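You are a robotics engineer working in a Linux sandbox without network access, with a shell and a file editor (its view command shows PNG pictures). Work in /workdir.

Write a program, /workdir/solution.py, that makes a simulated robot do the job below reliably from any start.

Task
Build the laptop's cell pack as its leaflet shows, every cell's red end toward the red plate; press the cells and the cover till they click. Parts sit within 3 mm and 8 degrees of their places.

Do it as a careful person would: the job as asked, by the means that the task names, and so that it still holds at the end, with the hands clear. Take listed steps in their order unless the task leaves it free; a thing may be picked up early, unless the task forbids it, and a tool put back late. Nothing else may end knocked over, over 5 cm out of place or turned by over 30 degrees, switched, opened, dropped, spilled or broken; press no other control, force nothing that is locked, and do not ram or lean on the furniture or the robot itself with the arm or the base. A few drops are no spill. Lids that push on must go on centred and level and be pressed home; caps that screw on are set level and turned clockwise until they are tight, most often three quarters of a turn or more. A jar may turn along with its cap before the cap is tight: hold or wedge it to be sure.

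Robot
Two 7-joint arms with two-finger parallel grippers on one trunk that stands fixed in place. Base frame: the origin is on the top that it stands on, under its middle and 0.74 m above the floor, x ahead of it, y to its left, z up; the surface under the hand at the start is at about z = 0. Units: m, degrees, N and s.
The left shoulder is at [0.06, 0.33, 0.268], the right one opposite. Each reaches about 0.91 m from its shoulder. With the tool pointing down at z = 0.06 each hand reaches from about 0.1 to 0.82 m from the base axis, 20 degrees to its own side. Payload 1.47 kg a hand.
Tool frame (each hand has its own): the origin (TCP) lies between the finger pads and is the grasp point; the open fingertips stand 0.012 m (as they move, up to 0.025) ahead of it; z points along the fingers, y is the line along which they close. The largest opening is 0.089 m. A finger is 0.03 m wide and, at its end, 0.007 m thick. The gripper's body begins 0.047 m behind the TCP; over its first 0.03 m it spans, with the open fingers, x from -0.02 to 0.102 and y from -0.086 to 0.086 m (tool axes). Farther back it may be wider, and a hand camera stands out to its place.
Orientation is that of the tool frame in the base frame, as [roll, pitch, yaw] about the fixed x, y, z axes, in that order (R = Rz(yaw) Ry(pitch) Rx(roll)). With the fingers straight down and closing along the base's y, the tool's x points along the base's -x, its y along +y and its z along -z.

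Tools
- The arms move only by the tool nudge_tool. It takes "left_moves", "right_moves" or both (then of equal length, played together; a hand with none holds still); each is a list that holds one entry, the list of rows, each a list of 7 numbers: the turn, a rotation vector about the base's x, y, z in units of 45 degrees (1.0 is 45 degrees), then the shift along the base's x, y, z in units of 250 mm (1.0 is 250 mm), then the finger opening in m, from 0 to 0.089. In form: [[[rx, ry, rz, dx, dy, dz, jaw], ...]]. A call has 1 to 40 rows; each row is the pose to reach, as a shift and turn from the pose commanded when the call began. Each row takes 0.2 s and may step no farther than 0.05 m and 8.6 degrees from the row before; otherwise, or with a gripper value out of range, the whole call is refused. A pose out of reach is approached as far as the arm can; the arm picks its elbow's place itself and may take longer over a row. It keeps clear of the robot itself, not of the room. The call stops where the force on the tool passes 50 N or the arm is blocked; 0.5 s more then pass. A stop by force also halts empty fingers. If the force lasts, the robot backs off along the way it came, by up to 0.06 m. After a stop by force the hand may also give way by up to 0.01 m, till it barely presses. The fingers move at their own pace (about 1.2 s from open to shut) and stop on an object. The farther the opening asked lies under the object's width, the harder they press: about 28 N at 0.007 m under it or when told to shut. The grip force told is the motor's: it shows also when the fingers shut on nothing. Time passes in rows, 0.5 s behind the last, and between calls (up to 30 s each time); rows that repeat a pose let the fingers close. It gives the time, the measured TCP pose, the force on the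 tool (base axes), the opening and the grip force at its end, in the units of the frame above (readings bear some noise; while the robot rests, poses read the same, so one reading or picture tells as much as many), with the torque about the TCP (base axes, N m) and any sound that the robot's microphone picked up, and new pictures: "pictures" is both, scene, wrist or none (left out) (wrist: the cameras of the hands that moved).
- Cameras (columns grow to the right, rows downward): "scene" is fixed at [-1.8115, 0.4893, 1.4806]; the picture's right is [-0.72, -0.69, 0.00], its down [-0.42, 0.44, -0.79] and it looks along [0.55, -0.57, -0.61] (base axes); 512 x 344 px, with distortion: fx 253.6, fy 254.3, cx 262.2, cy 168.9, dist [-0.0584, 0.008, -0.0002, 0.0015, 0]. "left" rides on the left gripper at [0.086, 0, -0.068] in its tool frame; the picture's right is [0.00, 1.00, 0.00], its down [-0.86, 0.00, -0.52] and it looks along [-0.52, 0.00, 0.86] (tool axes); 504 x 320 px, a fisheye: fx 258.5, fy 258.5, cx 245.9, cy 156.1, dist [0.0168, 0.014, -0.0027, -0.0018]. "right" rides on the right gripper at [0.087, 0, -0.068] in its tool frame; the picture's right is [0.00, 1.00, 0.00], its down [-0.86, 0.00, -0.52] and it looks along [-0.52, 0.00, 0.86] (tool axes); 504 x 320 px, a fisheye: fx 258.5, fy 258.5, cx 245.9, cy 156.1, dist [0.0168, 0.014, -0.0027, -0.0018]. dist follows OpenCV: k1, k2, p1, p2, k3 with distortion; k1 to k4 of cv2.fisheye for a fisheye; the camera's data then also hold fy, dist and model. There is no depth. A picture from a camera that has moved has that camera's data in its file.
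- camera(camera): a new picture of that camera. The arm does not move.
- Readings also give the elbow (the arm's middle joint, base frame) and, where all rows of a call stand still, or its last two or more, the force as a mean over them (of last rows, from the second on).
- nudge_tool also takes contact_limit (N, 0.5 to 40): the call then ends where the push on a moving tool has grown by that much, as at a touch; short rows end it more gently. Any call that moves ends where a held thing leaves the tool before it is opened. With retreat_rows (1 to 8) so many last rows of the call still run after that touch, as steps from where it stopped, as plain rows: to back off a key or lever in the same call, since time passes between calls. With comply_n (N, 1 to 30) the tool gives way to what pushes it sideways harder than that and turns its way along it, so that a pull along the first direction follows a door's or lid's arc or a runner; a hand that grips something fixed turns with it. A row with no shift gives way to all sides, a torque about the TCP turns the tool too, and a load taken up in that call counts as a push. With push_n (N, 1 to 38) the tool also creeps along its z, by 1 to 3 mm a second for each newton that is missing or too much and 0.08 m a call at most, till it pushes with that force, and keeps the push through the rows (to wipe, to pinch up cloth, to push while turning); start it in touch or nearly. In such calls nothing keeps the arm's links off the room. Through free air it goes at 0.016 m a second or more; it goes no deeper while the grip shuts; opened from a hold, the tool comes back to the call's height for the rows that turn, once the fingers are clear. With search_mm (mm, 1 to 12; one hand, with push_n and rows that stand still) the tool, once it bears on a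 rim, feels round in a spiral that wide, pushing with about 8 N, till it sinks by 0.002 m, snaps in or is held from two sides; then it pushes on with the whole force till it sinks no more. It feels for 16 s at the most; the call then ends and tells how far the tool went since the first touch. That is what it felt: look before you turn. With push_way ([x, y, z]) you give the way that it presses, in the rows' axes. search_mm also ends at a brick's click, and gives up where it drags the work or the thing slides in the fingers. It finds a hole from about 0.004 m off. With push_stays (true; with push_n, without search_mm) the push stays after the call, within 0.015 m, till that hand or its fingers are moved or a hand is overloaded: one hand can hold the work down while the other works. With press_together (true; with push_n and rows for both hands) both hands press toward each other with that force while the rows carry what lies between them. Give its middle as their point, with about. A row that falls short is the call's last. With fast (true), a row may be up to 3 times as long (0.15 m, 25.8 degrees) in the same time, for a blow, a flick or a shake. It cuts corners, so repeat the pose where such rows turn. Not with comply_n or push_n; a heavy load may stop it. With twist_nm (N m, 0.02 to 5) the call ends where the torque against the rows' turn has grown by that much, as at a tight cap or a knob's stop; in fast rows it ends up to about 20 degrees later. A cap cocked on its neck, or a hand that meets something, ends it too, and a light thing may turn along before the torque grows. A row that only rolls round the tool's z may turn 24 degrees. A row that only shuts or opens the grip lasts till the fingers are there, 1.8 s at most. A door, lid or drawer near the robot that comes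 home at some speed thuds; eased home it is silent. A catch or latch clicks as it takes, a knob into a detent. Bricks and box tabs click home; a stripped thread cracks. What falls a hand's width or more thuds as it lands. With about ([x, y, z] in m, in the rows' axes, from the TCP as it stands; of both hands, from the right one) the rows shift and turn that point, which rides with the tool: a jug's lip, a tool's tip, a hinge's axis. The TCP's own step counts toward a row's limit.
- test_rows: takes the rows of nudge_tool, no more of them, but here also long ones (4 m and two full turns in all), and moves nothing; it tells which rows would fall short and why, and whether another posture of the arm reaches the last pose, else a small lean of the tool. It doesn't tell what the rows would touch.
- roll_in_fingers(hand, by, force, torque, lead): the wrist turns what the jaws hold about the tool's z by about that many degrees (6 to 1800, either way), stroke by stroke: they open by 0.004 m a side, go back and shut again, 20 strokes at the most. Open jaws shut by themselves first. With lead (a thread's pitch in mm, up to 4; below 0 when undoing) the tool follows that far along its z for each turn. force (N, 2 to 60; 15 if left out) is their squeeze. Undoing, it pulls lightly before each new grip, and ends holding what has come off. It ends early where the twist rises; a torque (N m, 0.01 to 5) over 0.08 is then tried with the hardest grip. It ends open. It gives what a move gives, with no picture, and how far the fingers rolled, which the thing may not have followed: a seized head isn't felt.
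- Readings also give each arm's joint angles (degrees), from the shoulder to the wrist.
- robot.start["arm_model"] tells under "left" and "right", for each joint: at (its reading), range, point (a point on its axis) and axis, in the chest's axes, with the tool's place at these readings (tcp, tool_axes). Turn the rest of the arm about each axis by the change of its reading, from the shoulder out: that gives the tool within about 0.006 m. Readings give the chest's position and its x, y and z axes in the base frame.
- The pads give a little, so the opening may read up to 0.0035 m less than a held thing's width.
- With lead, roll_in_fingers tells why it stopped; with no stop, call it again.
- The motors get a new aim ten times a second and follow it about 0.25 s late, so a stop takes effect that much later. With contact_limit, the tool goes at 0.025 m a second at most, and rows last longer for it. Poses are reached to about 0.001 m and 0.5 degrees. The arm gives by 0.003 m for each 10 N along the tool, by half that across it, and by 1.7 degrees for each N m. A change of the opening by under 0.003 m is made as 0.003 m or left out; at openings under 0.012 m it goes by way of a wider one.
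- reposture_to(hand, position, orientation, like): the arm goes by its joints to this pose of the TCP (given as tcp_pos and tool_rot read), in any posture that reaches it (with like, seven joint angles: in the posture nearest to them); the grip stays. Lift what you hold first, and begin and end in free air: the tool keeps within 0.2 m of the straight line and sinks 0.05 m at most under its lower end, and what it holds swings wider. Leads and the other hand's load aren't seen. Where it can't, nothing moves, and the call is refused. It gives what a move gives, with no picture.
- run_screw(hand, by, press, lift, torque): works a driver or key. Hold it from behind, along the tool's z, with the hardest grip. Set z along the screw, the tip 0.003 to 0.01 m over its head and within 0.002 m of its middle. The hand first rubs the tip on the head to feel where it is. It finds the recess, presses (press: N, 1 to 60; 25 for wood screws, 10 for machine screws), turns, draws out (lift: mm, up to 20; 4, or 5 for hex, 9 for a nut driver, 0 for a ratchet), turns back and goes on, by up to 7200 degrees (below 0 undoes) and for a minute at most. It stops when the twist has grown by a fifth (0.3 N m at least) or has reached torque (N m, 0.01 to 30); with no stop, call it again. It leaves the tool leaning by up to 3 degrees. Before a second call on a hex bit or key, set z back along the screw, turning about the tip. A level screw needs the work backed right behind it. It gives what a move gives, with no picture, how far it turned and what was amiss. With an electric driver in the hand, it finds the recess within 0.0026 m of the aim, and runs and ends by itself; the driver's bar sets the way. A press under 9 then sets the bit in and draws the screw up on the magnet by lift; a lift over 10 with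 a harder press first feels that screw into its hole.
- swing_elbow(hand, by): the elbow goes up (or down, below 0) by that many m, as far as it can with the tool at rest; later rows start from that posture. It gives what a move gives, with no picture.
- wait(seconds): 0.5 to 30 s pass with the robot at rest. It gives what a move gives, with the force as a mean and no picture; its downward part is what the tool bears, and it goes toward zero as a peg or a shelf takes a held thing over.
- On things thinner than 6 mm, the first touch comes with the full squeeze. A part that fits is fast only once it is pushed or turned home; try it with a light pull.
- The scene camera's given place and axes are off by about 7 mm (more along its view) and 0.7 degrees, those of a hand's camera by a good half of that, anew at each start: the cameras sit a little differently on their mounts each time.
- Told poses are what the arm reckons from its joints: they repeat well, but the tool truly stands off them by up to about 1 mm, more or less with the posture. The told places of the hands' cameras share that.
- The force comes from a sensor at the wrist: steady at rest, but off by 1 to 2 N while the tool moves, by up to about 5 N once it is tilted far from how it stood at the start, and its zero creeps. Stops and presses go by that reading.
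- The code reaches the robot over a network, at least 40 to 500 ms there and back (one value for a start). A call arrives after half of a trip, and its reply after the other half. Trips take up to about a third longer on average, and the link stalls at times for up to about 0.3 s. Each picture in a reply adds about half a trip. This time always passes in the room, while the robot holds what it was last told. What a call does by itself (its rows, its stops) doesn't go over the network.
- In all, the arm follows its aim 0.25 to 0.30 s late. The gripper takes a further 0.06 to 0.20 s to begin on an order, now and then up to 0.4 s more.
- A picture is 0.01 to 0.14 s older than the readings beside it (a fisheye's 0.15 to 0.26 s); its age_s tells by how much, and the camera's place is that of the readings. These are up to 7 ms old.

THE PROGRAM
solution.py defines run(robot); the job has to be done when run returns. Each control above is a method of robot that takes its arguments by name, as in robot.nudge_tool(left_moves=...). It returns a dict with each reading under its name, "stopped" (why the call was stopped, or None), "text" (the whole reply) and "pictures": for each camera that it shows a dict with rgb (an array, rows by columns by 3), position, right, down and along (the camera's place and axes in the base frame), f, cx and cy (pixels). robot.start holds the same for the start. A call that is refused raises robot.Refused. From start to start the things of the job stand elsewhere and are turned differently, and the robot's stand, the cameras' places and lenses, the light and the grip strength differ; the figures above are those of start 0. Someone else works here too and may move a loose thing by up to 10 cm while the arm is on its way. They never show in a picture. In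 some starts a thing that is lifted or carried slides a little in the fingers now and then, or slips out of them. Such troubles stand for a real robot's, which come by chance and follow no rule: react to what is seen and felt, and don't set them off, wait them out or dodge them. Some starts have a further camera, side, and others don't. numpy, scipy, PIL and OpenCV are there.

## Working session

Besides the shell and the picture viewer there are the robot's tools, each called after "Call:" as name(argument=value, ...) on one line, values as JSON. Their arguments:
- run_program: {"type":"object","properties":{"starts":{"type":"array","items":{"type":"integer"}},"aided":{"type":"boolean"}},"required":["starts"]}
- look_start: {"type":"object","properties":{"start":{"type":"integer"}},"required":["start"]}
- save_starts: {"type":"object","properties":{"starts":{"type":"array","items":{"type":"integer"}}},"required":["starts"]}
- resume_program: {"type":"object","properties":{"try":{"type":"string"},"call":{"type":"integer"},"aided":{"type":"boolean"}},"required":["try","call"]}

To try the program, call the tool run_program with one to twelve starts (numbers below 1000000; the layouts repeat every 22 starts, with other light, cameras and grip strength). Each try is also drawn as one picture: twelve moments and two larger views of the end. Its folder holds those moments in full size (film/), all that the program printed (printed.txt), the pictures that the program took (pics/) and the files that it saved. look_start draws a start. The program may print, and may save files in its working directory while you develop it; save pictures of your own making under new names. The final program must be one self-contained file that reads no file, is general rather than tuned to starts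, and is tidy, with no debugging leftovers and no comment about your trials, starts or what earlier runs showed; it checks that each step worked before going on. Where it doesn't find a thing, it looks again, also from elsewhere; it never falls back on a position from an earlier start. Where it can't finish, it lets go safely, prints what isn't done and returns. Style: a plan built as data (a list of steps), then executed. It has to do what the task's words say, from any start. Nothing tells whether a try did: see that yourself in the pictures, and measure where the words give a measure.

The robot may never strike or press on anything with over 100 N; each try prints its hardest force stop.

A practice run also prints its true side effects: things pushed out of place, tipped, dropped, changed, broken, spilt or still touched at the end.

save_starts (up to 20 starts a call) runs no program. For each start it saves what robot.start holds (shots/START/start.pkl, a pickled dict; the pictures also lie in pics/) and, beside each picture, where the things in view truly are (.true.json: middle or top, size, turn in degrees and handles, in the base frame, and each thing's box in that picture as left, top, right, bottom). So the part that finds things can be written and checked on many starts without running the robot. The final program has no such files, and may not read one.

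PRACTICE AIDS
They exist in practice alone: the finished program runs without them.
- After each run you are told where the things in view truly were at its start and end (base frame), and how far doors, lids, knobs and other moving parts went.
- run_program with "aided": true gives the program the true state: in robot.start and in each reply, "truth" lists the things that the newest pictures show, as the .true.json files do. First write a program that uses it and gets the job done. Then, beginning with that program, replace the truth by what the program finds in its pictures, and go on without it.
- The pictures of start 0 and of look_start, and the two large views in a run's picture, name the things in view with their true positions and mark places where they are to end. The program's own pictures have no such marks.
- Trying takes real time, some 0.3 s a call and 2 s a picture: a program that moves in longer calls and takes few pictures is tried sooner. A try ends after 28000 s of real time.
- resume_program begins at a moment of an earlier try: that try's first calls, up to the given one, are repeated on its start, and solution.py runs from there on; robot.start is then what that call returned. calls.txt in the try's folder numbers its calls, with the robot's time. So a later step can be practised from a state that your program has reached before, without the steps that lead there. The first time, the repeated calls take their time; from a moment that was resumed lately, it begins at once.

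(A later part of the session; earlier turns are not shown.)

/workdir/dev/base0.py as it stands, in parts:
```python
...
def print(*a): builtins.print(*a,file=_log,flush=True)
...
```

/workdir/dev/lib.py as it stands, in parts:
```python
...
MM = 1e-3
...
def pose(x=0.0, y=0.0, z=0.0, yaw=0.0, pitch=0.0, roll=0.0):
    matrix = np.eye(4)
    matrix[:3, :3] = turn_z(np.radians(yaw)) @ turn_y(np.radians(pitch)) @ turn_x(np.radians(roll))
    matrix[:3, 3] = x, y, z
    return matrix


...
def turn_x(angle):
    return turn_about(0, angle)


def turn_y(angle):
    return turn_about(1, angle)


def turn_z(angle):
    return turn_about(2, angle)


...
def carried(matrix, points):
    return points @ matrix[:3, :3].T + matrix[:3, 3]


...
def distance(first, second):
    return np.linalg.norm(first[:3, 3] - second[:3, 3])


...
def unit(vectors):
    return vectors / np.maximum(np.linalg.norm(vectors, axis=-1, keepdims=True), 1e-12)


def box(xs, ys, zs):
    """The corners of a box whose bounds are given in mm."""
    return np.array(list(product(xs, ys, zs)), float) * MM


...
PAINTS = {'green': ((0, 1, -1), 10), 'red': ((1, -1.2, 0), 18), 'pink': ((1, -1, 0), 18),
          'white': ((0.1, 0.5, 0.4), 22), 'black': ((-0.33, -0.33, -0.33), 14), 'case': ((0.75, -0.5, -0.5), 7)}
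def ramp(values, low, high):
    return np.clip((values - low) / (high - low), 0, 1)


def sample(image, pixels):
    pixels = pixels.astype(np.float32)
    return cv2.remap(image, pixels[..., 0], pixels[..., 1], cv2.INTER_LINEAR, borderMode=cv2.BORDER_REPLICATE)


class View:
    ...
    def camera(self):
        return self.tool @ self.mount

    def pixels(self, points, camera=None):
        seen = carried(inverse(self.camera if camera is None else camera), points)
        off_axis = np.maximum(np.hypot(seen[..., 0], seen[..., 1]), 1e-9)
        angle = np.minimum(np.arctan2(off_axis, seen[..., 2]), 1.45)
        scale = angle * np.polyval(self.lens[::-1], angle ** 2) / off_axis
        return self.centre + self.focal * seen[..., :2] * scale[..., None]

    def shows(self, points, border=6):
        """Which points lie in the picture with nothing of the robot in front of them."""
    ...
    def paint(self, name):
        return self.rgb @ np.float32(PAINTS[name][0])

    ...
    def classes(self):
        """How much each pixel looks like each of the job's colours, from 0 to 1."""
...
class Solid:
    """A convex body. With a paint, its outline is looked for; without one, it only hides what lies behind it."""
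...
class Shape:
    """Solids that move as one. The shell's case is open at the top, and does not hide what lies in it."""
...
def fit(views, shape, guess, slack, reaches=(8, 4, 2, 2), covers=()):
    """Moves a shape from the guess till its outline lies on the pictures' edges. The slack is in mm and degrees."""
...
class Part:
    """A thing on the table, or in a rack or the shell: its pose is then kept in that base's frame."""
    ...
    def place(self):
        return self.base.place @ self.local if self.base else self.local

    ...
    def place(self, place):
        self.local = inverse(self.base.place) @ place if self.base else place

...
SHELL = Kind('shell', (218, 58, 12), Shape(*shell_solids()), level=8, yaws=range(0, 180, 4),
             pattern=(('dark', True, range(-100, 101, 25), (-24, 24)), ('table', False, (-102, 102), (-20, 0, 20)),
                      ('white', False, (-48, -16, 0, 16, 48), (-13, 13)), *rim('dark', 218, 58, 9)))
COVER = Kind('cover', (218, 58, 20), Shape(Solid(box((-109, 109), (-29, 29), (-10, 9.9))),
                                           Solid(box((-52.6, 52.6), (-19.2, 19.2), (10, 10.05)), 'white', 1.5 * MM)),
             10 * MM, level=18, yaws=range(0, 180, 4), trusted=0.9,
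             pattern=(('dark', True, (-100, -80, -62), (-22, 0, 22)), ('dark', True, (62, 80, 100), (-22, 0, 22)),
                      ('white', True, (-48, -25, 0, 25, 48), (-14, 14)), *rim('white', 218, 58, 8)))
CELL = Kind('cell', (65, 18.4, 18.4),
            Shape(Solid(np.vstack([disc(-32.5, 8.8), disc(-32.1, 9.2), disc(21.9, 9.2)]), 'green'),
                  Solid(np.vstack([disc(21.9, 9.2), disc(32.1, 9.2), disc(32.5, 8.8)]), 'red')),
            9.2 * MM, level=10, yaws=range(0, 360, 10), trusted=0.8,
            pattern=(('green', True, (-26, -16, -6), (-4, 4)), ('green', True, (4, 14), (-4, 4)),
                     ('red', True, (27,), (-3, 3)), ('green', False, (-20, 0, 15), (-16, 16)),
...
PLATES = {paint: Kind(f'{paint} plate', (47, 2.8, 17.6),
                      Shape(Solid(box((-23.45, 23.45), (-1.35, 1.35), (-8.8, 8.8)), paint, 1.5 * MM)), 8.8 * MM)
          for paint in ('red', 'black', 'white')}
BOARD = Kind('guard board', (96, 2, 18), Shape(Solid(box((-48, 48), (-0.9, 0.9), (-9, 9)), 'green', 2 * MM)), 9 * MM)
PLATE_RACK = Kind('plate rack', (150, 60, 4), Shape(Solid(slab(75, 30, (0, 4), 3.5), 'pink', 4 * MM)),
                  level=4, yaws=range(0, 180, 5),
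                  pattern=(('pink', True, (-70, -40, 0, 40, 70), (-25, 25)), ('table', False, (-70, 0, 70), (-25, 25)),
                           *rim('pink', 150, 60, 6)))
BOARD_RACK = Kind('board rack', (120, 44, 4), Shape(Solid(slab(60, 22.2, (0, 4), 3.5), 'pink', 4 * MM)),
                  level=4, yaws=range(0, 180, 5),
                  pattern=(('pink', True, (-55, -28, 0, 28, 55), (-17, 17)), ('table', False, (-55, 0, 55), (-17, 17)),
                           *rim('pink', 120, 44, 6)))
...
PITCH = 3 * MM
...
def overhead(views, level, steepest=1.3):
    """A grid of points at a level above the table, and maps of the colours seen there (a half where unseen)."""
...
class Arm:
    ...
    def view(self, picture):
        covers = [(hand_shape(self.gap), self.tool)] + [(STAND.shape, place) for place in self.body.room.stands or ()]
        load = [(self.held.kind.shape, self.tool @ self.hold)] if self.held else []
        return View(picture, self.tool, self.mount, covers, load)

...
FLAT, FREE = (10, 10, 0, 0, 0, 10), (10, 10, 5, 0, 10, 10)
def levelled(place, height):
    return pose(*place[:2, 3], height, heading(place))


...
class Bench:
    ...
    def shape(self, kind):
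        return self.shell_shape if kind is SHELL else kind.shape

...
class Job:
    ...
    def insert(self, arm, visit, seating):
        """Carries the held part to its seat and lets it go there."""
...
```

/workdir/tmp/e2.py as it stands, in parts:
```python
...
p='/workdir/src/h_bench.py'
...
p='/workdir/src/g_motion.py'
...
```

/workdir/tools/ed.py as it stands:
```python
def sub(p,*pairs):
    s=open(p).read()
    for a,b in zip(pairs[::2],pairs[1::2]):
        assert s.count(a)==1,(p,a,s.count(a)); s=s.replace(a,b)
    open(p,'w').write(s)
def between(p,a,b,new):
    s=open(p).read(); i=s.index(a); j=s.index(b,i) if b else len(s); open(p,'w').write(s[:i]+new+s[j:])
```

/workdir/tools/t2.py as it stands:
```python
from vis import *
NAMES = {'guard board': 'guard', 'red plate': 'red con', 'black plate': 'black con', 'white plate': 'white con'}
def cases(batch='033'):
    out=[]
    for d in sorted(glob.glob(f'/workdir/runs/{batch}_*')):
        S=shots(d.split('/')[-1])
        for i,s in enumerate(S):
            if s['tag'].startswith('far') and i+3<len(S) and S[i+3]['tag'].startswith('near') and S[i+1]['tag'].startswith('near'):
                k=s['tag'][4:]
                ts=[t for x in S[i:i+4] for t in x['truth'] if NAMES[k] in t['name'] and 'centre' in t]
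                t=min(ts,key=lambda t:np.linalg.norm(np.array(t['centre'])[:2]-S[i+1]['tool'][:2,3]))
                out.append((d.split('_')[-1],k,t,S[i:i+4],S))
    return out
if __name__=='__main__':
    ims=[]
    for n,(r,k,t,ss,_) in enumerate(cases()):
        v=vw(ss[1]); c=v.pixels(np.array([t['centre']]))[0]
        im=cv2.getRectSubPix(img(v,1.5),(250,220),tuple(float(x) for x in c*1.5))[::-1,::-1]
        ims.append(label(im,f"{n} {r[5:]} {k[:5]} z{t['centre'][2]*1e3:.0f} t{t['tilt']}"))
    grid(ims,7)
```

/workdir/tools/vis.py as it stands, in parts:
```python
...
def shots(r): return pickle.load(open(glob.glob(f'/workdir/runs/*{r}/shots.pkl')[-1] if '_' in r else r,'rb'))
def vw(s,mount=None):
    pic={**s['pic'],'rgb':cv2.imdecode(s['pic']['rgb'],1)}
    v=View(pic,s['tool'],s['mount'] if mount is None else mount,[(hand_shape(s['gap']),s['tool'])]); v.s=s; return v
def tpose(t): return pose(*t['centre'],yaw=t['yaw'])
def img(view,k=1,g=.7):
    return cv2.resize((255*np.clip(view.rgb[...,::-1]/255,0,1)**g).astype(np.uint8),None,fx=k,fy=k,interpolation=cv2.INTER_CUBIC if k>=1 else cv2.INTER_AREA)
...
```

View /workdir/tmp/m.png

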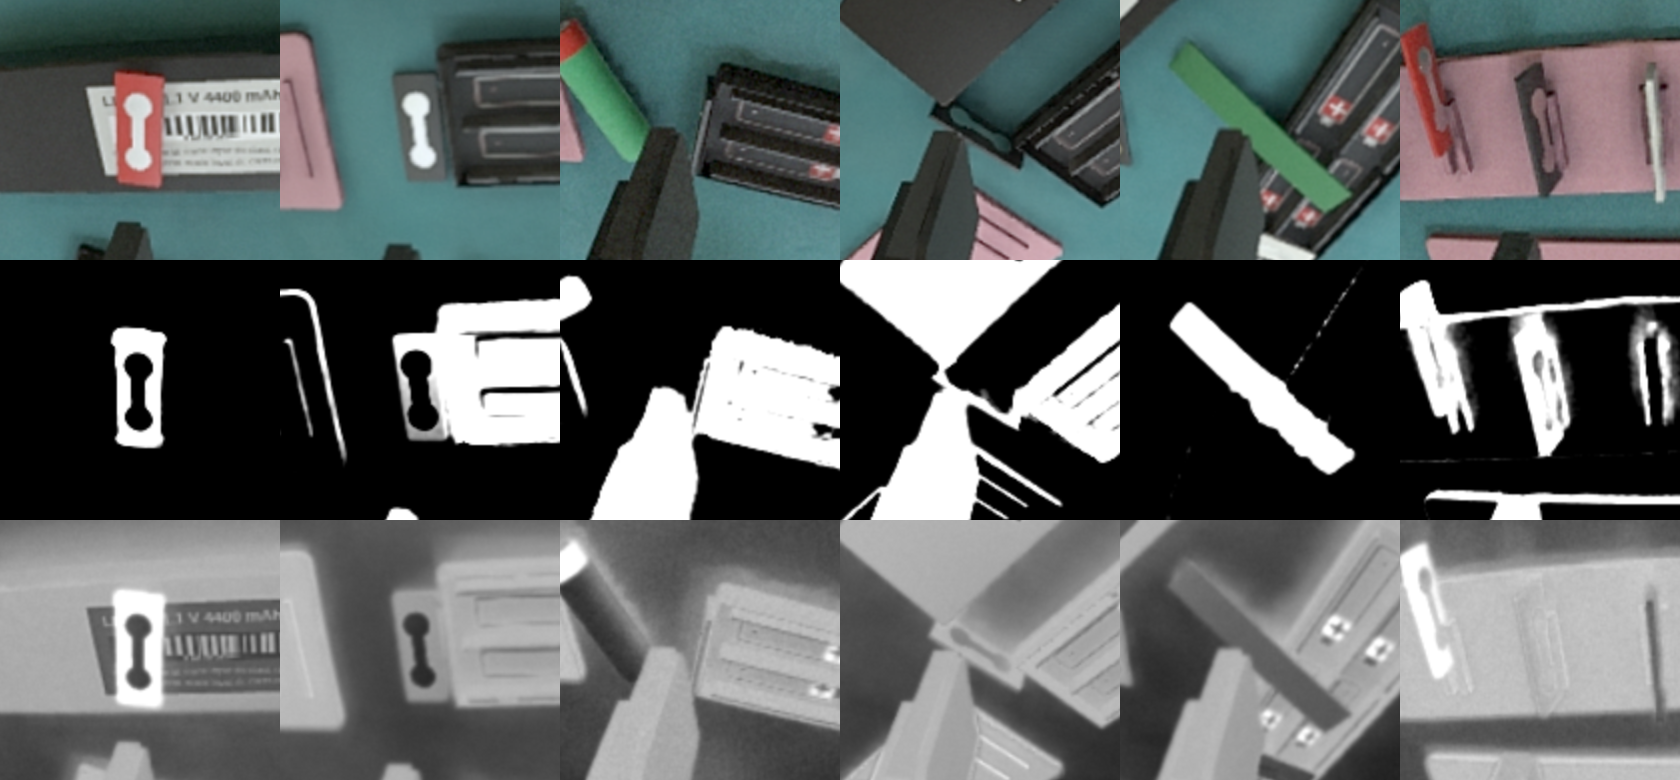

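```bash
cd /workdir && cat > tools/t5.py <<'E'
from t2 import *
import lib
from multiprocessing import Pool
KINDS={k.name:k for k in (*PLATES.values(),BOARD)}
COL={'red':'red','white':'white','green':'green','black':'dark'}
def known(ss,S,target):
    i=[j for j,s in enumerate(S) if s is ss[0]][0]; seen={}
    parts=[]
    for s in ss:
        for t in s['truth']:
            if 'centre' not in t or np.linalg.norm(np.array(t['centre'])-target['centre'])<.004: continue
            key=(t['name'],)+tuple(np.round(np.array(t['centre'])*50))
            if key in seen: continue
            seen[key]=1; p=tpose(t)
            for nm,kind in (('shell',SHELL),('cover',COVER),('lithium',CELL),('plate rack',PLATE_RACK),('board rack',BOARD_RACK)):
                if nm in t['name']: parts.append(Part(kind,levelled(p,kind.height)))
            if 'contact' in t['name']:
                parts.append(Part(PLATES[t['name'].split()[0]],p@pose(yaw=90)))
    return parts
FINE=1.5*MM
def bars(view,kind,middle,reach=0.11):
    """edge-based"""
    line=np.arange(-reach,reach,FINE); flat=np.stack(np.meshgrid(line,line,0.0,indexing='ij'),-1)[:,:,0]
    points=carried(pose(*middle[:2],9*MM),flat); paint=kind.shape.solids[0].paint
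    px=view.pixels(points); shown=np.float32(view.shows(points))
    mixes=[paint]+['case']*(paint=='black')
    layers=np.dstack([sample(view.paint(m),px)/PAINTS[m][1] for m in mixes]+[sample(view.classes[COL[paint]],px),shown])
    n=len(line); half=int(round(kind.size[0]/2*MM/FINE)); found=[]
    for yaw in np.arange(0,180,200/kind.size[0]):
        M=cv2.getRotationMatrix2D((n/2,n/2),-yaw,1); L=cv2.warpAffine(layers,M,(n,n))
        P,K,Sh=L[...,:-2],L[...,-2],L[...,-1]
        def steps(axis):
            d=(np.roll(P,-1,axis)-np.roll(P,1,axis))
            return np.clip(d.max(-1)/2,0,1)*Sh,np.clip((-d).max(-1)/2,0,1)*Sh
        up,down=(cv2.blur(e,(1,2*half-3)) for e in steps(1))
        a,b=(cv2.dilate(e,np.ones((5,1))) for e in steps(0))
        for w in range(1,7):
            ends=np.roll(cv2.blur(a,(2*w-1,1)),half,0)+np.roll(cv2.blur(b,(2*w-1,1)),-half,0)
            sc=np.roll(up,w,1)*np.roll(down,-w,1)*(0.2+0.4*ends)*ramp(cv2.blur(K,(2*w-1,2*half-3)),0,.4)
            for _ in range(3):
                i,j=np.unravel_index(sc.argmax(),sc.shape)
                found.append((sc[i,j],pose(*middle[:2],9*MM,yaw)@pose(line[i],line[j]),2*w*FINE)); sc[max(i-half,0):i+half,max(j-4,0):j+5]=0
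    found.sort(key=lambda f:-f[0]); out=[]
    for f in found:
        if all(distance(f[1],o[1])>7*MM for o in out): out.append(f)
        if len(out)>=12: break
    return out
def job(n):
    r,k,t,ss,S=C[n]; kind=KINDS[k]; c=np.array(t['centre']); out=f"{n:2d} {k[:5]} z{c[2]*1e3:2.0f} t{t['tilt']:3d} "
    for s in (ss[0],ss[2],ss[3]):
        v=vw(s); eye=v.camera[:3,3]; on=eye+(c-eye)*(eye[2]-.009)/(eye[2]-c[2])
        cand=bars(v,kind,c+[.01,-.013,0])
        hit=[(j,sc,w,np.linalg.norm(p[:2,3]-on[:2])) for j,(sc,p,w) in enumerate(cand) if np.linalg.norm(p[:2,3]-on[:2])<.008]
        out+=' | '+(f'rank {hit[0][0]:2d} sc {hit[0][1]:.2f} w{hit[0][2]*1e3:2.0f} d{hit[0][3]*1e3:.0f} top {cand[0][0]:.2f}' if hit else 'none'.ljust(31))
    return out
C=cases()
if __name__=='__main__':
    cv2.setNumThreads(1)
    with Pool(2) as p: print('\n'.join(p.map(job,range(len(C)))))
E
cd tools && time OMP_NUM_THREADS=1 python3 t5.py
```

```text
 0 red p z 2 t 90  | rank  0 sc 1.00 w18 d3 top 1.00 | rank  0 sc 1.00 w18 d2 top 1.00 | rank  0 sc 1.00 w18 d2 top 1.00
 1 black z 2 t 90  | rank  0 sc 0.87 w 6 d6 top 0.87 | rank  0 sc 0.82 w 6 d7 top 0.82 | rank  0 sc 0.83 w 6 d6 top 0.83
 2 white z10 t 90  | rank  0 sc 0.95 w18 d4 top 0.95 | rank  0 sc 0.93 w18 d7 top 0.93 | rank  0 sc 0.98 w18 d7 top 0.98
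 3 white z 2 t 90  | rank  0 sc 1.00 w18 d3 top 1.00 | rank  0 sc 0.66 w12 d3 top 0.66 | rank  0 sc 0.90 w15 d1 top 0.90
 4 red p z21 t  1  | rank  0 sc 0.54 w 6 d7 top 0.54 | rank  1 sc 0.06 w 6 d2 top 0.36 | rank  2 sc 0.09 w 6 d8 top 0.12
 5 black z 9 t  0  | none                            | none                            | none                           
 6 white z 2 t 90  | rank  0 sc 1.00 w18 d2 top 1.00 | rank  0 sc 1.00 w15 d2 top 1.00 | rank  0 sc 1.00 w18 d2 top 1.00
 7 white z 4 t 90  | rank  0 sc 1.00 w18 d2 top 1.00 | rank  0 sc 0.59 w15 d3 top 0.59 | rank  0 sc 0.59 w15 d3 top 0.59
 8 guard z 3 t 76  | rank  0 sc 0.41 w18 d3 top 0.41 | rank  0 sc 0.15 w18 d2 top 0.15 | rank  0 sc 0.23 w18 d3 top 0.23
 9 red p z 9 t179  | rank  0 sc 1.00 w 3 d1 top 1.00 | rank  0 sc 0.98 w 6 d7 top 0.98 | rank  0 sc 1.00 w 3 d4 top 1.00
10 black z 2 t 90  | rank  0 sc 0.79 w 6 d6 top 0.79 | rank  3 sc 0.78 w 6 d6 top 0.99 | rank  1 sc 0.78 w 6 d5 top 0.95
11 white z11 t  0  | rank  0 sc 0.88 w 3 d3 top 0.88 | rank  0 sc 0.99 w 3 d8 top 0.99 | rank  0 sc 1.00 w 3 d8 top 1.00
12 white z 7 t 90  | rank  0 sc 0.92 w18 d1 top 0.92 | rank  0 sc 0.98 w18 d2 top 0.98 | rank  0 sc 0.98 w18 d2 top 0.98
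13 guard z 4 t106  | rank  0 sc 0.27 w18 d3 top 0.27 | rank  0 sc 0.16 w15 d2 top 0.16 | rank  0 sc 0.30 w12 d3 top 0.30
14 red p z 9 t  0  | rank  0 sc 1.00 w 3 d2 top 1.00 | rank  0 sc 1.00 w 3 d1 top 1.00 | rank  0 sc 0.97 w 6 d7 top 0.97
15 black z 9 t  8  | rank 11 sc 0.68 w 3 d1 top 1.00 | none                            | none                           
16 white z 9 t  0  | rank  0 sc 1.00 w 3 d3 top 1.00 | none                            | none                           
17 white z 6 t126  | rank  1 sc 0.67 w15 d1 top 1.00 | rank  2 sc 0.55 w 6 d6 top 1.00 | none                           
18 guard z 9 t  0  | rank  0 sc 0.11 w 3 d3 top 0.11 | rank  0 sc 0.42 w 3 d1 top 0.42 | rank  0 sc 0.55 w 9 d1 top 0.55
19 red p z 7 t 90  | rank  0 sc 0.84 w18 d4 top 0.84 | rank  0 sc 0.71 w 6 d6 top 0.71 | rank  0 sc 0.80 w 6 d8 top 0.80
20 black z 2 t 90  | rank  0 sc 0.86 w18 d2 top 0.86 | rank  0 sc 0.70 w 6 d5 top 0.70 | rank  0 sc 0.66 w18 d2 top 0.66
21 white z13 t 90  | rank  0 sc 1.00 w18 d3 top 1.00 | rank  0 sc 1.00 w18 d1 top 1.00 | rank  0 sc 1.00 w18 d2 top 1.00
22 white z 9 t180  | rank  0 sc 1.00 w 3 d3 top 1.00 | rank  0 sc 0.92 w 3 d4 top 0.92 | rank  0 sc 0.98 w 3 d6 top 0.98
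23 guard z11 t 93  | rank  0 sc 0.64 w18 d1 top 0.64 | rank  0 sc 0.59 w18 d4 top 0.59 | rank  7 sc 0.01 w15 d5 top 0.27
24 red p z21 t 90  | rank  0 sc 1.00 w18 d2 top 1.00 | rank  0 sc 1.00 w18 d1 top 1.00 | rank  0 sc 1.00 w18 d2 top 1.00
25 black z 7 t 90  | rank  1 sc 0.97 w18 d1 top 0.99 | none                            | none                           
26 white z 2 t 90  | rank  0 sc 1.00 w18 d2 top 1.00 | rank  0 sc 0.92 w18 d2 top 0.92 | rank  0 sc 1.00 w18 d2 top 1.00
27 white z13 t 90  | rank  0 sc 1.00 w18 d1 top 1.00 | rank  0 sc 0.99 w18 d1 top 0.99 | rank  0 sc 1.00 w18 d1 top 1.00
28 guard z 9 t  0  | rank  0 sc 0.19 w 3 d1 top 0.19 | rank  0 sc 0.52 w 3 d1 top 0.52 | rank  0 sc 0.62 w 9 d1 top 0.62
29 red p z 2 t 90  | rank  0 sc 1.00 w18 d3 top 1.00 | rank  0 sc 0.99 w18 d3 top 0.99 | rank  0 sc 1.00 w15 d2 top 1.00
30 black z 2 t 90  | rank  1 sc 0.90 w18 d1 top 0.97 | rank  4 sc 0.75 w 6 d7 top 1.00 | rank  1 sc 0.83 w18 d3 top 1.00
31 white z11 t  1  | rank  0 sc 1.00 w 3 d2 top 1.00 | rank  0 sc 1.00 w 3 d5 top 1.00 | rank  0 sc 1.00 w 3 d5 top 1.00
32 white z14 t 12  | rank  0 sc 1.00 w 3 d7 top 1.00 | rank  0 sc 0.99 w 3 d4 top 0.99 | rank  1 sc 0.23 w 3 d3 top 0.92
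33 guard z 4 t 90  | rank  0 sc 0.34 w18 d0 top 0.34 | rank  0 sc 0.44 w18 d1 top 0.44 | rank  0 sc 0.64 w18 d0 top 0.64
34 black z14 t 12  | rank  8 sc 0.71 w12 d3 top 1.00 | rank  3 sc 0.84 w 6 d5 top 0.98 | rank  2 sc 0.83 w 6 d6 top 1.00
35 white z 9 t  0  | rank  0 sc 1.00 w 3 d4 top 1.00 | none                            | none                           
36 white z 9 t  0  | rank  3 sc 0.49 w 3 d4 top 1.00 | rank  0 sc 1.00 w 3 d5 top 1.00 | rank  0 sc 0.94 w 3 d5 top 0.94
37 guard z 9 t  0  | rank  0 sc 0.13 w 3 d4 top 0.13 | rank  0 sc 0.27 w 3 d6 top 0.27 | rank  0 sc 0.32 w 3 d3 top 0.32
real	0m11.030s
user	0m20.092s
sys	0m0.198s
```

```bash
cd /workdir && cat > tools/t6.py <<'E'
from t5 import *
PAINTS['dull']=PAINTS['case']
def strewn(views,kind,random):
    colour=COL[kind.shape.solids[0].paint]
    size=np.array(kind.size)*MM; areas=size.prod()/size/(size[0]*size[2])
    spots=np.vstack([box(np.linspace(-.45,.45,9)*kind.size[0],[0],(-7,7)),box((-.45*kind.size[0],.45*kind.size[0]),[0],(-2.5,2.5))])
    maps=[]; seeds=[]
    for view in views:
        grid,cols,seen=overhead([view],0.0,1.1)
        m=cols[colour]-(cols['red']+cols['pink']-~seen)*(colour=='dark')
        ev=np.float32(np.where(seen,m-.3,-.03))
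        wide=cv2.morphologyEx(np.uint8(ev>0),cv2.MORPH_OPEN,np.ones((10,10),np.uint8))
        ev[cv2.dilate(wide,np.ones((3,3),np.uint8))>0]=-.03
        ev[[0,-1]]=ev[:,[0,-1]]=-.03
        eye=view.camera[:3,3]; maps.append((eye,grid[0,0],ev)); s=grid[ev>.1]; seeds.append(s+(eye-s)*.009/eye[2])
    seeds=np.vstack(seeds)
    if not len(seeds): return []
    def poses(st):
        axes=turn_z(st[:,3])@turn_y(st[:,4])@turn_x(st[:,5]); mid=st[:,:3].copy(); mid[:,2]=np.clip(mid[:,2],abs(axes[:,2])@size/2,.03)
        return axes,mid
    def score(st):
        axes,mid=poses(st); pts=mid[:,None]+spots@axes.transpose(0,2,1); tot=0
        for eye,corner,ev in maps:
            ground=eye+(pts-eye)*(eye[2]/(eye[2]-pts[...,2:]))
            facing=abs(np.einsum('ni,nij->nj',unit(eye-mid),axes))@areas
            tot=tot+np.sqrt(facing)*sample(ev,(ground-corner)[...,1::-1]/PITCH).mean(1)
        return tot/len(maps)
    N=20000
    st=np.c_[seeds[random.integers(len(seeds),size=N),:2]+random.normal(0,.003,(N,2)),random.uniform([0,-np.pi/2,-.1,-np.pi/2],[.022,np.pi/2,.1,np.pi/2],(N,4))]
    sc=score(st); keep=[]
    cell=np.unique(np.floor(st[:,:2]/.02),axis=0,return_inverse=True)[1].ravel()
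    order=np.argsort(-sc); first=np.sort(np.unique(cell[order]*2+(abs(st[order,5])>.8),return_index=True)[1])[:24]; best=st[order[first]]
    for k in np.geomspace(1,.15,10):
        tr=best[:,None]+k*random.normal(0,1,(len(best),150,6))*[.004,.004,.004,.12,.08,.3]*(random.random((len(best),150,6))<.6); tr[:,0]=best
        s=score(tr.reshape(-1,6)).reshape(len(best),-1); best=tr[np.arange(len(best)),s.argmax(1)]
    out=[]
    for v,a,m in zip(s.max(1),*poses(best)):
        p=np.eye(4); p[:3,:3]=a; p[:3,3]=m; out.append((v,p))
    return sorted(out,key=lambda e:-e[0])
SAME={'red':(CELL,),'black':(SHELL,COVER),'white':(),'green':(CELL,)}
def masked(v,kind,parts):
    w=copy(v); paint=kind.shape.solids[0].paint
    w.covers=v.covers+[(Shape(p.kind.hull,margin=2*MM),p.place) for p in parts if p.kind in SAME[paint] or p.kind is kind]
    if paint=='white': w.covers+=[(Shape(COVER.shape.solids[1]),p.place) for p in parts if p.kind is COVER]
    return w
def job(n):
    r,k,t,ss,S=C[n]; kind=KINDS[k]; c=np.array(t['centre']); out=f"{n:2d} {k[:5]} z{c[2]*1e3:2.0f} t{t['tilt']:3d} "
    parts=known(ss,S,t); vs=[vw(s) for s in ss[1:]]; t0=time.time()
    cand=strewn([masked(v,kind,parts) for v in vs],kind,np.random.default_rng(0))
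    hit=[(j,sc,p) for j,(sc,p) in enumerate(cand) if np.linalg.norm(p[:3,3]-c)<.008]
    other=[(sc,p) for sc,p in cand if np.linalg.norm(p[:3,3]-c)>.025]
    tilt=lambda p:np.degrees(np.arccos(abs(p[2,2])))
    ft=lambda p:fit(vs,kind.shape,p,(5,5,5,20,8,8),(6,4,2,2))
    if hit:
        j,sc,p=hit[0]; f=ft(p); out+=f'rank {j:2d} sc {sc:.2f} d{(p[:3,3]-c)*1e3} t{tilt(p):3.0f} -> m{f.match:.2f} d{(f.place[:3,3]-c)*1e3} t{tilt(f.place):3.0f}'
    else: out+='none'
    if other: out=out.ljust(110)+f' other {other[0][0]:.2f} m{ft(other[0][1]).match:.2f}'
    return out+' %.1fs'%(time.time()-t0)
np.set_printoptions(precision=1,formatter={'float':'{:4.1f}'.format})
if __name__=='__main__':
    cv2.setNumThreads(1)
    with Pool(2) as p: print('\n'.join(p.map(job,range(len(C)))))
E
cd tools && time OMP_NUM_THREADS=1 python3 t6.py
```

```text
 0 red p z 2 t 90 rank  0 sc 0.44 d[ 0.4  0.3  0.9] t 80 -> m0.98 d[-0.3 -0.4 -0.8] t 85                       other 0.03 m0.18 0.4s
 1 black z 2 t 90 rank  0 sc 0.31 d[-1.0 -0.1 -0.5] t 90 -> m0.40 d[ 0.6  0.0 -1.7] t 83                       other 0.04 m0.53 0.3s
 2 white z10 t 90 rank  4 sc 0.32 d[-7.7 -0.1  1.8] t 69 -> m0.60 d[-4.2 -0.5  0.8] t 86                       other 0.13 m0.61 0.3s
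 3 white z 2 t 90 rank  0 sc 0.46 d[-2.4 -0.3  0.1] t 89 -> m1.00 d[-1.1 -0.3 -0.1] t 88                       other 0.26 m0.39 0.3s
 4 red p z21 t  1 rank  0 sc 0.17 d[-4.4 -0.5 -4.4] t 12 -> m0.86 d[-0.2 -0.1  2.1] t  5                       other 0.09 m0.54 0.3s
 5 black z 9 t  0 rank 16 sc 0.07 d[-0.8  2.0  3.5] t 30 -> m0.57 d[-0.3 -1.1  6.1] t 27                       other 0.11 m0.71 0.3s
 6 white z 2 t 90 rank  0 sc 0.49 d[ 1.1 -0.1  4.5] t 63 -> m0.98 d[ 1.2 -0.1  4.2] t 84                       other 0.47 m0.66 0.3s
 7 white z 4 t 90 rank  0 sc 0.27 d[ 2.5  0.5  4.9] t 60 -> m0.99 d[-0.3  0.3  3.3] t 76                       other 0.16 m0.99 0.3s
 8 guard z 3 t 76 rank  0 sc 0.51 d[-2.8 -1.8 -0.9] t 85 -> m0.99 d[ 0.2 -0.3  2.8] t 81 0.3s
 9 red p z 9 t179 rank  0 sc 0.11 d[-0.5 -0.2  1.4] t  4 -> m0.94 d[-1.0 -0.1 -0.8] t  2                       other -0.03 m0.31 0.3s
10 black z 2 t 90 rank  0 sc 0.19 d[ 1.0 -0.2  0.3] t 89 -> m0.57 d[ 0.4 -0.3 -1.2] t 90                       other 0.08 m0.39 0.3s
11 white z11 t  0 rank 13 sc 0.01 d[-3.7 -0.6  5.4] t 20 -> m0.65 d[-3.3 -0.5  5.1] t 26                       other 0.08 m0.52 0.3s
12 white z 7 t 90 rank  0 sc 0.52 d[-1.2 -1.0 -0.9] t 65 -> m0.99 d[ 0.3 -1.1  1.0] t 88                       other -0.03 m0.51 0.3s
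13 guard z 4 t106 rank  0 sc 0.25 d[-3.5  1.0  2.1] t 55 -> m0.82 d[-0.7  0.3 -0.4] t 68                       other 0.12 m0.45 0.3s
14 red p z 9 t  0 rank  0 sc 0.13 d[-0.6 -0.3  1.3] t  4 -> m0.80 d[-0.8 -0.3 -0.5] t  1                       other 0.07 m0.44 0.3s
15 black z 9 t  8 none                                                                                         other 0.04 m0.33 0.2s
16 white z 9 t  0 none                                                                                         other -0.02 m0.26 0.2s
17 white z 6 t126 rank  0 sc 0.26 d[-0.5 -3.0  3.6] t  3 -> m0.44 d[-1.4 -5.1 -3.2] t  4                       other -0.01 m0.47 0.3s
18 guard z 9 t  0 rank  0 sc 0.18 d[ 2.0 -1.2  0.0] t  0 -> m0.82 d[-0.0  0.2  2.6] t  5                       other 0.09 m0.61 0.3s
19 red p z 7 t 90 rank  0 sc 0.29 d[-0.4  1.2 -0.3] t 88 -> m0.99 d[-0.3  1.1  0.4] t 89                       other 0.03 m0.30 0.3s
20 black z 2 t 90 rank  0 sc 0.07 d[ 2.1  0.2  3.8] t 80 -> m0.61 d[ 1.9  0.4  1.2] t 90                       other 0.05 m0.67 0.3s
21 white z13 t 90 rank  0 sc 0.49 d[ 1.6  0.9 -0.0] t 71 -> m1.00 d[ 0.7  0.9  0.9] t 87 0.2s
22 white z 9 t180 none                                                                                         other 0.31 m0.38 0.2s
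23 guard z11 t 93 rank  0 sc 0.47 d[-0.8  1.6 -1.9] t 77 -> m0.99 d[ 0.7  0.2  1.1] t 85                       other 0.33 m0.68 0.3s
24 red p z21 t 90 rank  0 sc 0.45 d[-0.1  0.3  1.2] t 83 -> m0.99 d[-0.1  0.3  0.9] t 90                       other 0.00 m0.45 0.3s
25 black z 7 t 90 rank  0 sc 0.27 d[-0.1  0.1  0.4] t 77 -> m0.92 d[ 0.1 -0.4  0.4] t 87                       other 0.02 m0.25 0.2s
26 white z 2 t 90 rank  0 sc 0.43 d[-0.9  0.7  1.5] t 89 -> m0.99 d[-1.1  1.2  0.2] t 89                       other -0.02 m0.00 0.3s
27 white z13 t 90 rank  0 sc 0.52 d[-1.9  1.8 -0.5] t 66 -> m0.99 d[-0.9  0.7  1.8] t 86                       other 0.24 m0.99 0.2s
28 guard z 9 t  0 rank  0 sc 0.17 d[ 1.1 -0.8  1.7] t  3 -> m0.85 d[-0.0  1.0  3.3] t  3                       other 0.12 m0.55 0.3s
29 red p z 2 t 90 rank  0 sc 0.41 d[-1.9 -0.4 -0.3] t 90 -> m0.91 d[-0.9 -0.3  0.1] t 88                       other -0.00 m0.24 0.3s
30 black z 2 t 90 rank  0 sc 0.32 d[-0.8  0.3 -0.5] t 90 -> m0.59 d[ 0.1  0.4 -1.7] t 87                       other 0.09 m0.38 0.3s
31 white z11 t  1 rank  0 sc 0.03 d[-1.2 -1.2  4.2] t 11 -> m0.72 d[-0.8 -1.2  2.5] t  8                       other 0.02 m0.33 0.2s
32 white z14 t 12 rank  0 sc 0.05 d[-3.5 -2.1  3.9] t 12 -> m0.59 d[-0.8 -0.7 -0.9] t  9                       other 0.02 m0.46 0.2s
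33 guard z 4 t 90 rank  0 sc 0.38 d[-1.3  0.7  2.4] t 64 -> m0.96 d[ 0.0 -0.4 -1.2] t 90                       other 0.18 m0.39 0.3s
34 black z14 t 12 rank 10 sc 0.04 d[ 0.7  0.1  1.9] t  5 -> m0.66 d[-0.3  0.2  0.8] t  5                       other 0.06 m0.76 0.2s
35 white z 9 t  0 none                                                                                         other 0.06 m0.90 0.3s
36 white z 9 t  0 none                                                                                         other 0.23 m1.00 0.2s
37 guard z 9 t  0 rank  0 sc 0.21 d[ 1.6  0.1  2.7] t  2 -> m0.67 d[-0.1  0.5  3.1] t  6                       other 0.12 m0.43 0.3s
real	0m6.558s
user	0m11.639s
sys	0m0.452s
```

```bash
cd /workdir && python3 - <<'E'
import sys; sys.path.insert(0,'tools')
from ed import *
p='tools/t6.py'
between(p,"    for view in views:\n        grid","    seeds=np.vstack",'''    for view in views:
        line=np.arange(-.16,.16,FINE); grid=np.stack(np.meshgrid(line+near[0],line+near[1],0.0,indexing='ij'),-1)[:,:,0]
        px=view.pixels(grid); seen=view.shows(grid)
        red,green,blue=cv2.split(np.log(cv2.GaussianBlur(view.rgb,(0,0),.7)+3)); warm,cold,light=red-green,blue-green,green-np.log(90)
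        cl=view.classes[colour]
        if colour=='dark': cl=ramp(warm,-.45,-.28)*ramp(warm,.3,.15)*ramp(light,.15,-.1)
        if colour=='white': cl=ramp(warm,-.4,-.25)*ramp(warm,.25,.12)*ramp(light,-.15,.2)
        m=sample(np.float32(cl),px)
        ev=np.float32(np.where(seen,m-.3,-.03))
        wide=cv2.morphologyEx(np.uint8(ev>0),cv2.MORPH_OPEN,np.ones((20,20),np.uint8))
        ev[cv2.dilate(wide,np.ones((5,5),np.uint8))>0]=-.03
        ev[[0,-1]]=ev[:,[0,-1]]=-.03
        ev=cv2.GaussianBlur(ev,(0,0),.6)
        eye=view.camera[:3,3]; maps.append((eye,grid[0,0],ev)); s=grid[ev>.2]; seeds.append(s+(eye-s)*.009/eye[2])
''')
sub(p,"def strewn(views,kind,random)","def strewn(views,kind,random,near)","[...,1::-1]/PITCH","[...,1::-1]/FINE","default_rng(0))","default_rng(0),c+[.02,-.02,0])")
between(p,"    hit=[(j,sc,p)","    return out+' %",'''    tilt=lambda p:np.degrees(np.arccos(abs(p[2,2])))
    shapes=[kind.shape]+[Shape(Solid(kind.shape.solids[0].corners,'dull',1.5*MM))]*(k[0]=='b')
    fs=[(sc,max((fit(vs,sh,p,(5,5,5,20,8,8),(6,4,2,2)) for sh in shapes),key=lambda f:f.match)) for sc,p in cand[:10] if sc>0]
    fs.sort(key=lambda e:-e[1].match*e[0]**.5)
    for sc,f in fs[:1]+[e for e in fs[1:] if distance(e[1].place,fs[0][1].place)>.02][:1]:
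        out+=f' || sc {sc:.2f} m{f.match:.2f} d{(f.place[:3,3]-c)*1e3} t{tilt(f.place):3.0f}'
''')
E
cd tools && time OMP_NUM_THREADS=1 python3 t6.py
```

```text
 0 red p z 2 t 90  || sc 0.63 m0.98 d[-0.3 -0.4 -0.8] t 85 1.0s
 1 black z 2 t 90  || sc 0.63 m0.75 d[-0.0 -0.0 -0.5] t 88 0.7s
 2 white z10 t 90  || sc 0.53 m0.61 d[-5.8 -1.0 -2.4] t 89 0.5s
 3 white z 2 t 90  || sc 0.59 m1.00 d[-1.1 -0.3 -0.1] t 88 || sc 0.55 m0.48 d[77.9 -63.4 15.0] t 90 0.5s
 4 red p z21 t  1  || sc 0.25 m0.85 d[-0.3 -0.1  1.4] t  6 1.0s
 5 black z 9 t  0  || sc 0.19 m0.76 d[114.1 39.5  7.5] t  8 || sc 0.19 m0.65 d[ 0.6 -1.8  7.4] t 27 0.7s
 6 white z 2 t 90  || sc 0.65 m0.99 d[ 1.2 -0.1  4.2] t 85 0.5s
 7 white z 4 t 90  || sc 0.47 m0.99 d[-0.3  0.3  3.2] t 77 0.5s
 8 guard z 3 t 76  || sc 0.55 m0.99 d[ 0.2 -0.3  2.8] t 81 1.0s
 9 red p z 9 t179  || sc 0.23 m0.94 d[-1.0 -0.1 -0.8] t  2 || sc 0.04 m0.57 d[63.3 -7.7 -5.6] t  6 0.9s
10 black z 2 t 90  || sc 0.59 m0.67 d[ 0.5 -0.1 -0.7] t 90 || sc 0.19 m0.52 d[-13.4 -14.7 -1.3] t 79 0.7s
11 white z11 t  0  || sc 0.18 m0.85 d[-1.1 -0.3 -1.2] t  1 0.5s
12 white z 7 t 90  || sc 0.66 m0.99 d[ 0.3 -1.1  1.0] t 89 0.5s
13 guard z 4 t106  || sc 0.30 m0.82 d[-0.7  0.3 -0.4] t 68 1.0s
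14 red p z 9 t  0  || sc 0.26 m0.80 d[-0.8 -0.3 -0.5] t  1 0.9s
15 black z 9 t  8  || sc 0.12 m0.99 d[47.9 -121.7  0.7] t  1 || sc 0.09 m0.96 d[58.3 88.9  3.1] t 25 0.7s
16 white z 9 t  0  || sc 0.17 m0.68 d[-0.0  1.5 16.5] t 11 || sc 0.07 m0.51 d[-46.9 -154.2  5.7] t 56 0.5s
17 white z 6 t126  || sc 0.44 m0.83 d[ 0.0  0.1  0.6] t 53 0.5s
18 guard z 9 t  0  || sc 0.27 m0.82 d[-0.0  0.3  2.6] t  5 0.9s
19 red p z 7 t 90  || sc 0.45 m0.99 d[-0.3  1.1  0.4] t 89 0.9s
20 black z 2 t 90  || sc 0.37 m0.81 d[ 1.7  0.3  1.3] t 90 || sc 0.20 m0.95 d[-79.8 112.3  1.0] t 47 0.7s
21 white z13 t 90  || sc 0.66 m1.00 d[ 0.7  0.9  0.9] t 87 0.5s
22 white z 9 t180  || sc 0.59 m0.49 d[127.3 95.6  1.8] t 34 0.5s
23 guard z11 t 93  || sc 0.54 m0.99 d[ 0.8  0.2  1.2] t 86 1.0s
24 red p z21 t 90  || sc 0.63 m0.99 d[-0.1  0.4  0.9] t 89 0.9s
25 black z 7 t 90  || sc 0.46 m0.92 d[ 0.1 -0.4  0.3] t 87 0.7s
26 white z 2 t 90  || sc 0.65 m0.99 d[-1.1  1.2  0.2] t 88 0.5s
27 white z13 t 90  || sc 0.65 m0.99 d[-0.9  0.7  1.8] t 86 0.5s
28 guard z 9 t  0  || sc 0.25 m0.85 d[-0.0  1.0  3.3] t  3 1.0s
29 red p z 2 t 90  || sc 0.60 m0.91 d[-0.9 -0.3  0.1] t 89 0.9s
30 black z 2 t 90  || sc 0.62 m0.95 d[-0.0  0.1 -1.8] t 88 0.7s
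31 white z11 t  1  || sc 0.20 m0.72 d[-0.9 -1.2  2.5] t  8 || sc 0.07 m0.36 d[71.9 10.9 -10.4] t 11 0.5s
32 white z14 t 12  || sc 0.25 m0.59 d[-0.8 -0.6 -0.9] t  9 || sc 0.15 m0.50 d[-81.0 -148.3 -8.0] t 59 0.5s
33 guard z 4 t 90  || sc 0.47 m0.96 d[ 0.0 -0.4 -1.2] t 90 1.0s
34 black z14 t 12  || sc 0.14 m0.95 d[-53.2 27.1 -4.4] t 40 || sc 0.22 m0.75 d[ 0.8 -0.6  2.1] t 11 0.7s
35 white z 9 t  0  || sc 0.21 m0.68 d[ 1.0 -1.9 18.3] t 14 0.6s
36 white z 9 t  0  || sc 0.32 m1.00 d[-64.7 -47.9  4.7] t 87 || sc 0.28 m0.63 d[ 0.5 -1.9  1.1] t 13 0.5s
37 guard z 9 t  0  || sc 0.30 m0.67 d[-0.2  0.5  3.1] t  6 0.9s
real	0m15.151s
user	0m26.360s
sys	0m1.783s
```

```bash
cd /workdir && cat > tools/t7.py <<'E'
from t2 import *
C=cases(); ims=[]
def wire(v,place,boxes,k=4,size=(800,420)):
    im=img(v,k)
    for b in boxes:
        p=(v.pixels(carried(place,b))+.5)*k-.5
        for i in range(8):
            for j in (1,2,4):
                if not i&j: cv2.line(im,tuple(int(x) for x in p[i]),tuple(int(x) for x in p[i|j]),(0,255,255),1)
    c=v.pixels(place[None,:3,3])[0]*k
    return cv2.getRectSubPix(im,size,(float(c[0]),float(c[1])))[::-1,::-1]
for n,i in ((12,2),(25,1)):
    r,k,t,ss,S=C[n]; v=vw(ss[i]); T=[t for t in ss[i]['truth'] if 'plate rack' in t['name']][0]; print(T)
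    f=fit([v],PLATE_RACK.shape,levelled(tpose(T),0),FLAT)
    ims.append(wire(v,f.place,[box((x+w*1.7,x+w*3.9),(-14,14),(5,12)) for x in (-60,20) for w in (1,-1)]))
for r in ('033_start20','033_start3'):
    S=shots(r); s=[s for s in S if s['tag']=='guard board'][0]; v=vw(s); T=[t for t in s['truth'] if 'board rack' in t['name']][0]
    f=fit([v],BOARD_RACK.shape,levelled(tpose(T),0),FLAT)
    ims.append(wire(v,f.place,[box((-29,29),(w*1.7,w*3.9),(5,12)) for w in (1,-1)]))
grid(ims,2)
E
cd tools && python3 t7.py
```

```text
{'name': 'pink plate rack', 'centre': [0.363, 0.125, 0.006], 'size': [0.15, 0.06, 0.011], 'yaw': -94.0, 'tilt': 0, 'foot_top_z': [0.0, 0.011]}
{'name': 'pink plate rack', 'centre': [0.367, 0.26, 0.006], 'size': [0.15, 0.06, 0.011], 'yaw': -71.0, 'tilt': 0, 'foot_top_z': [0.0, 0.011]}
```

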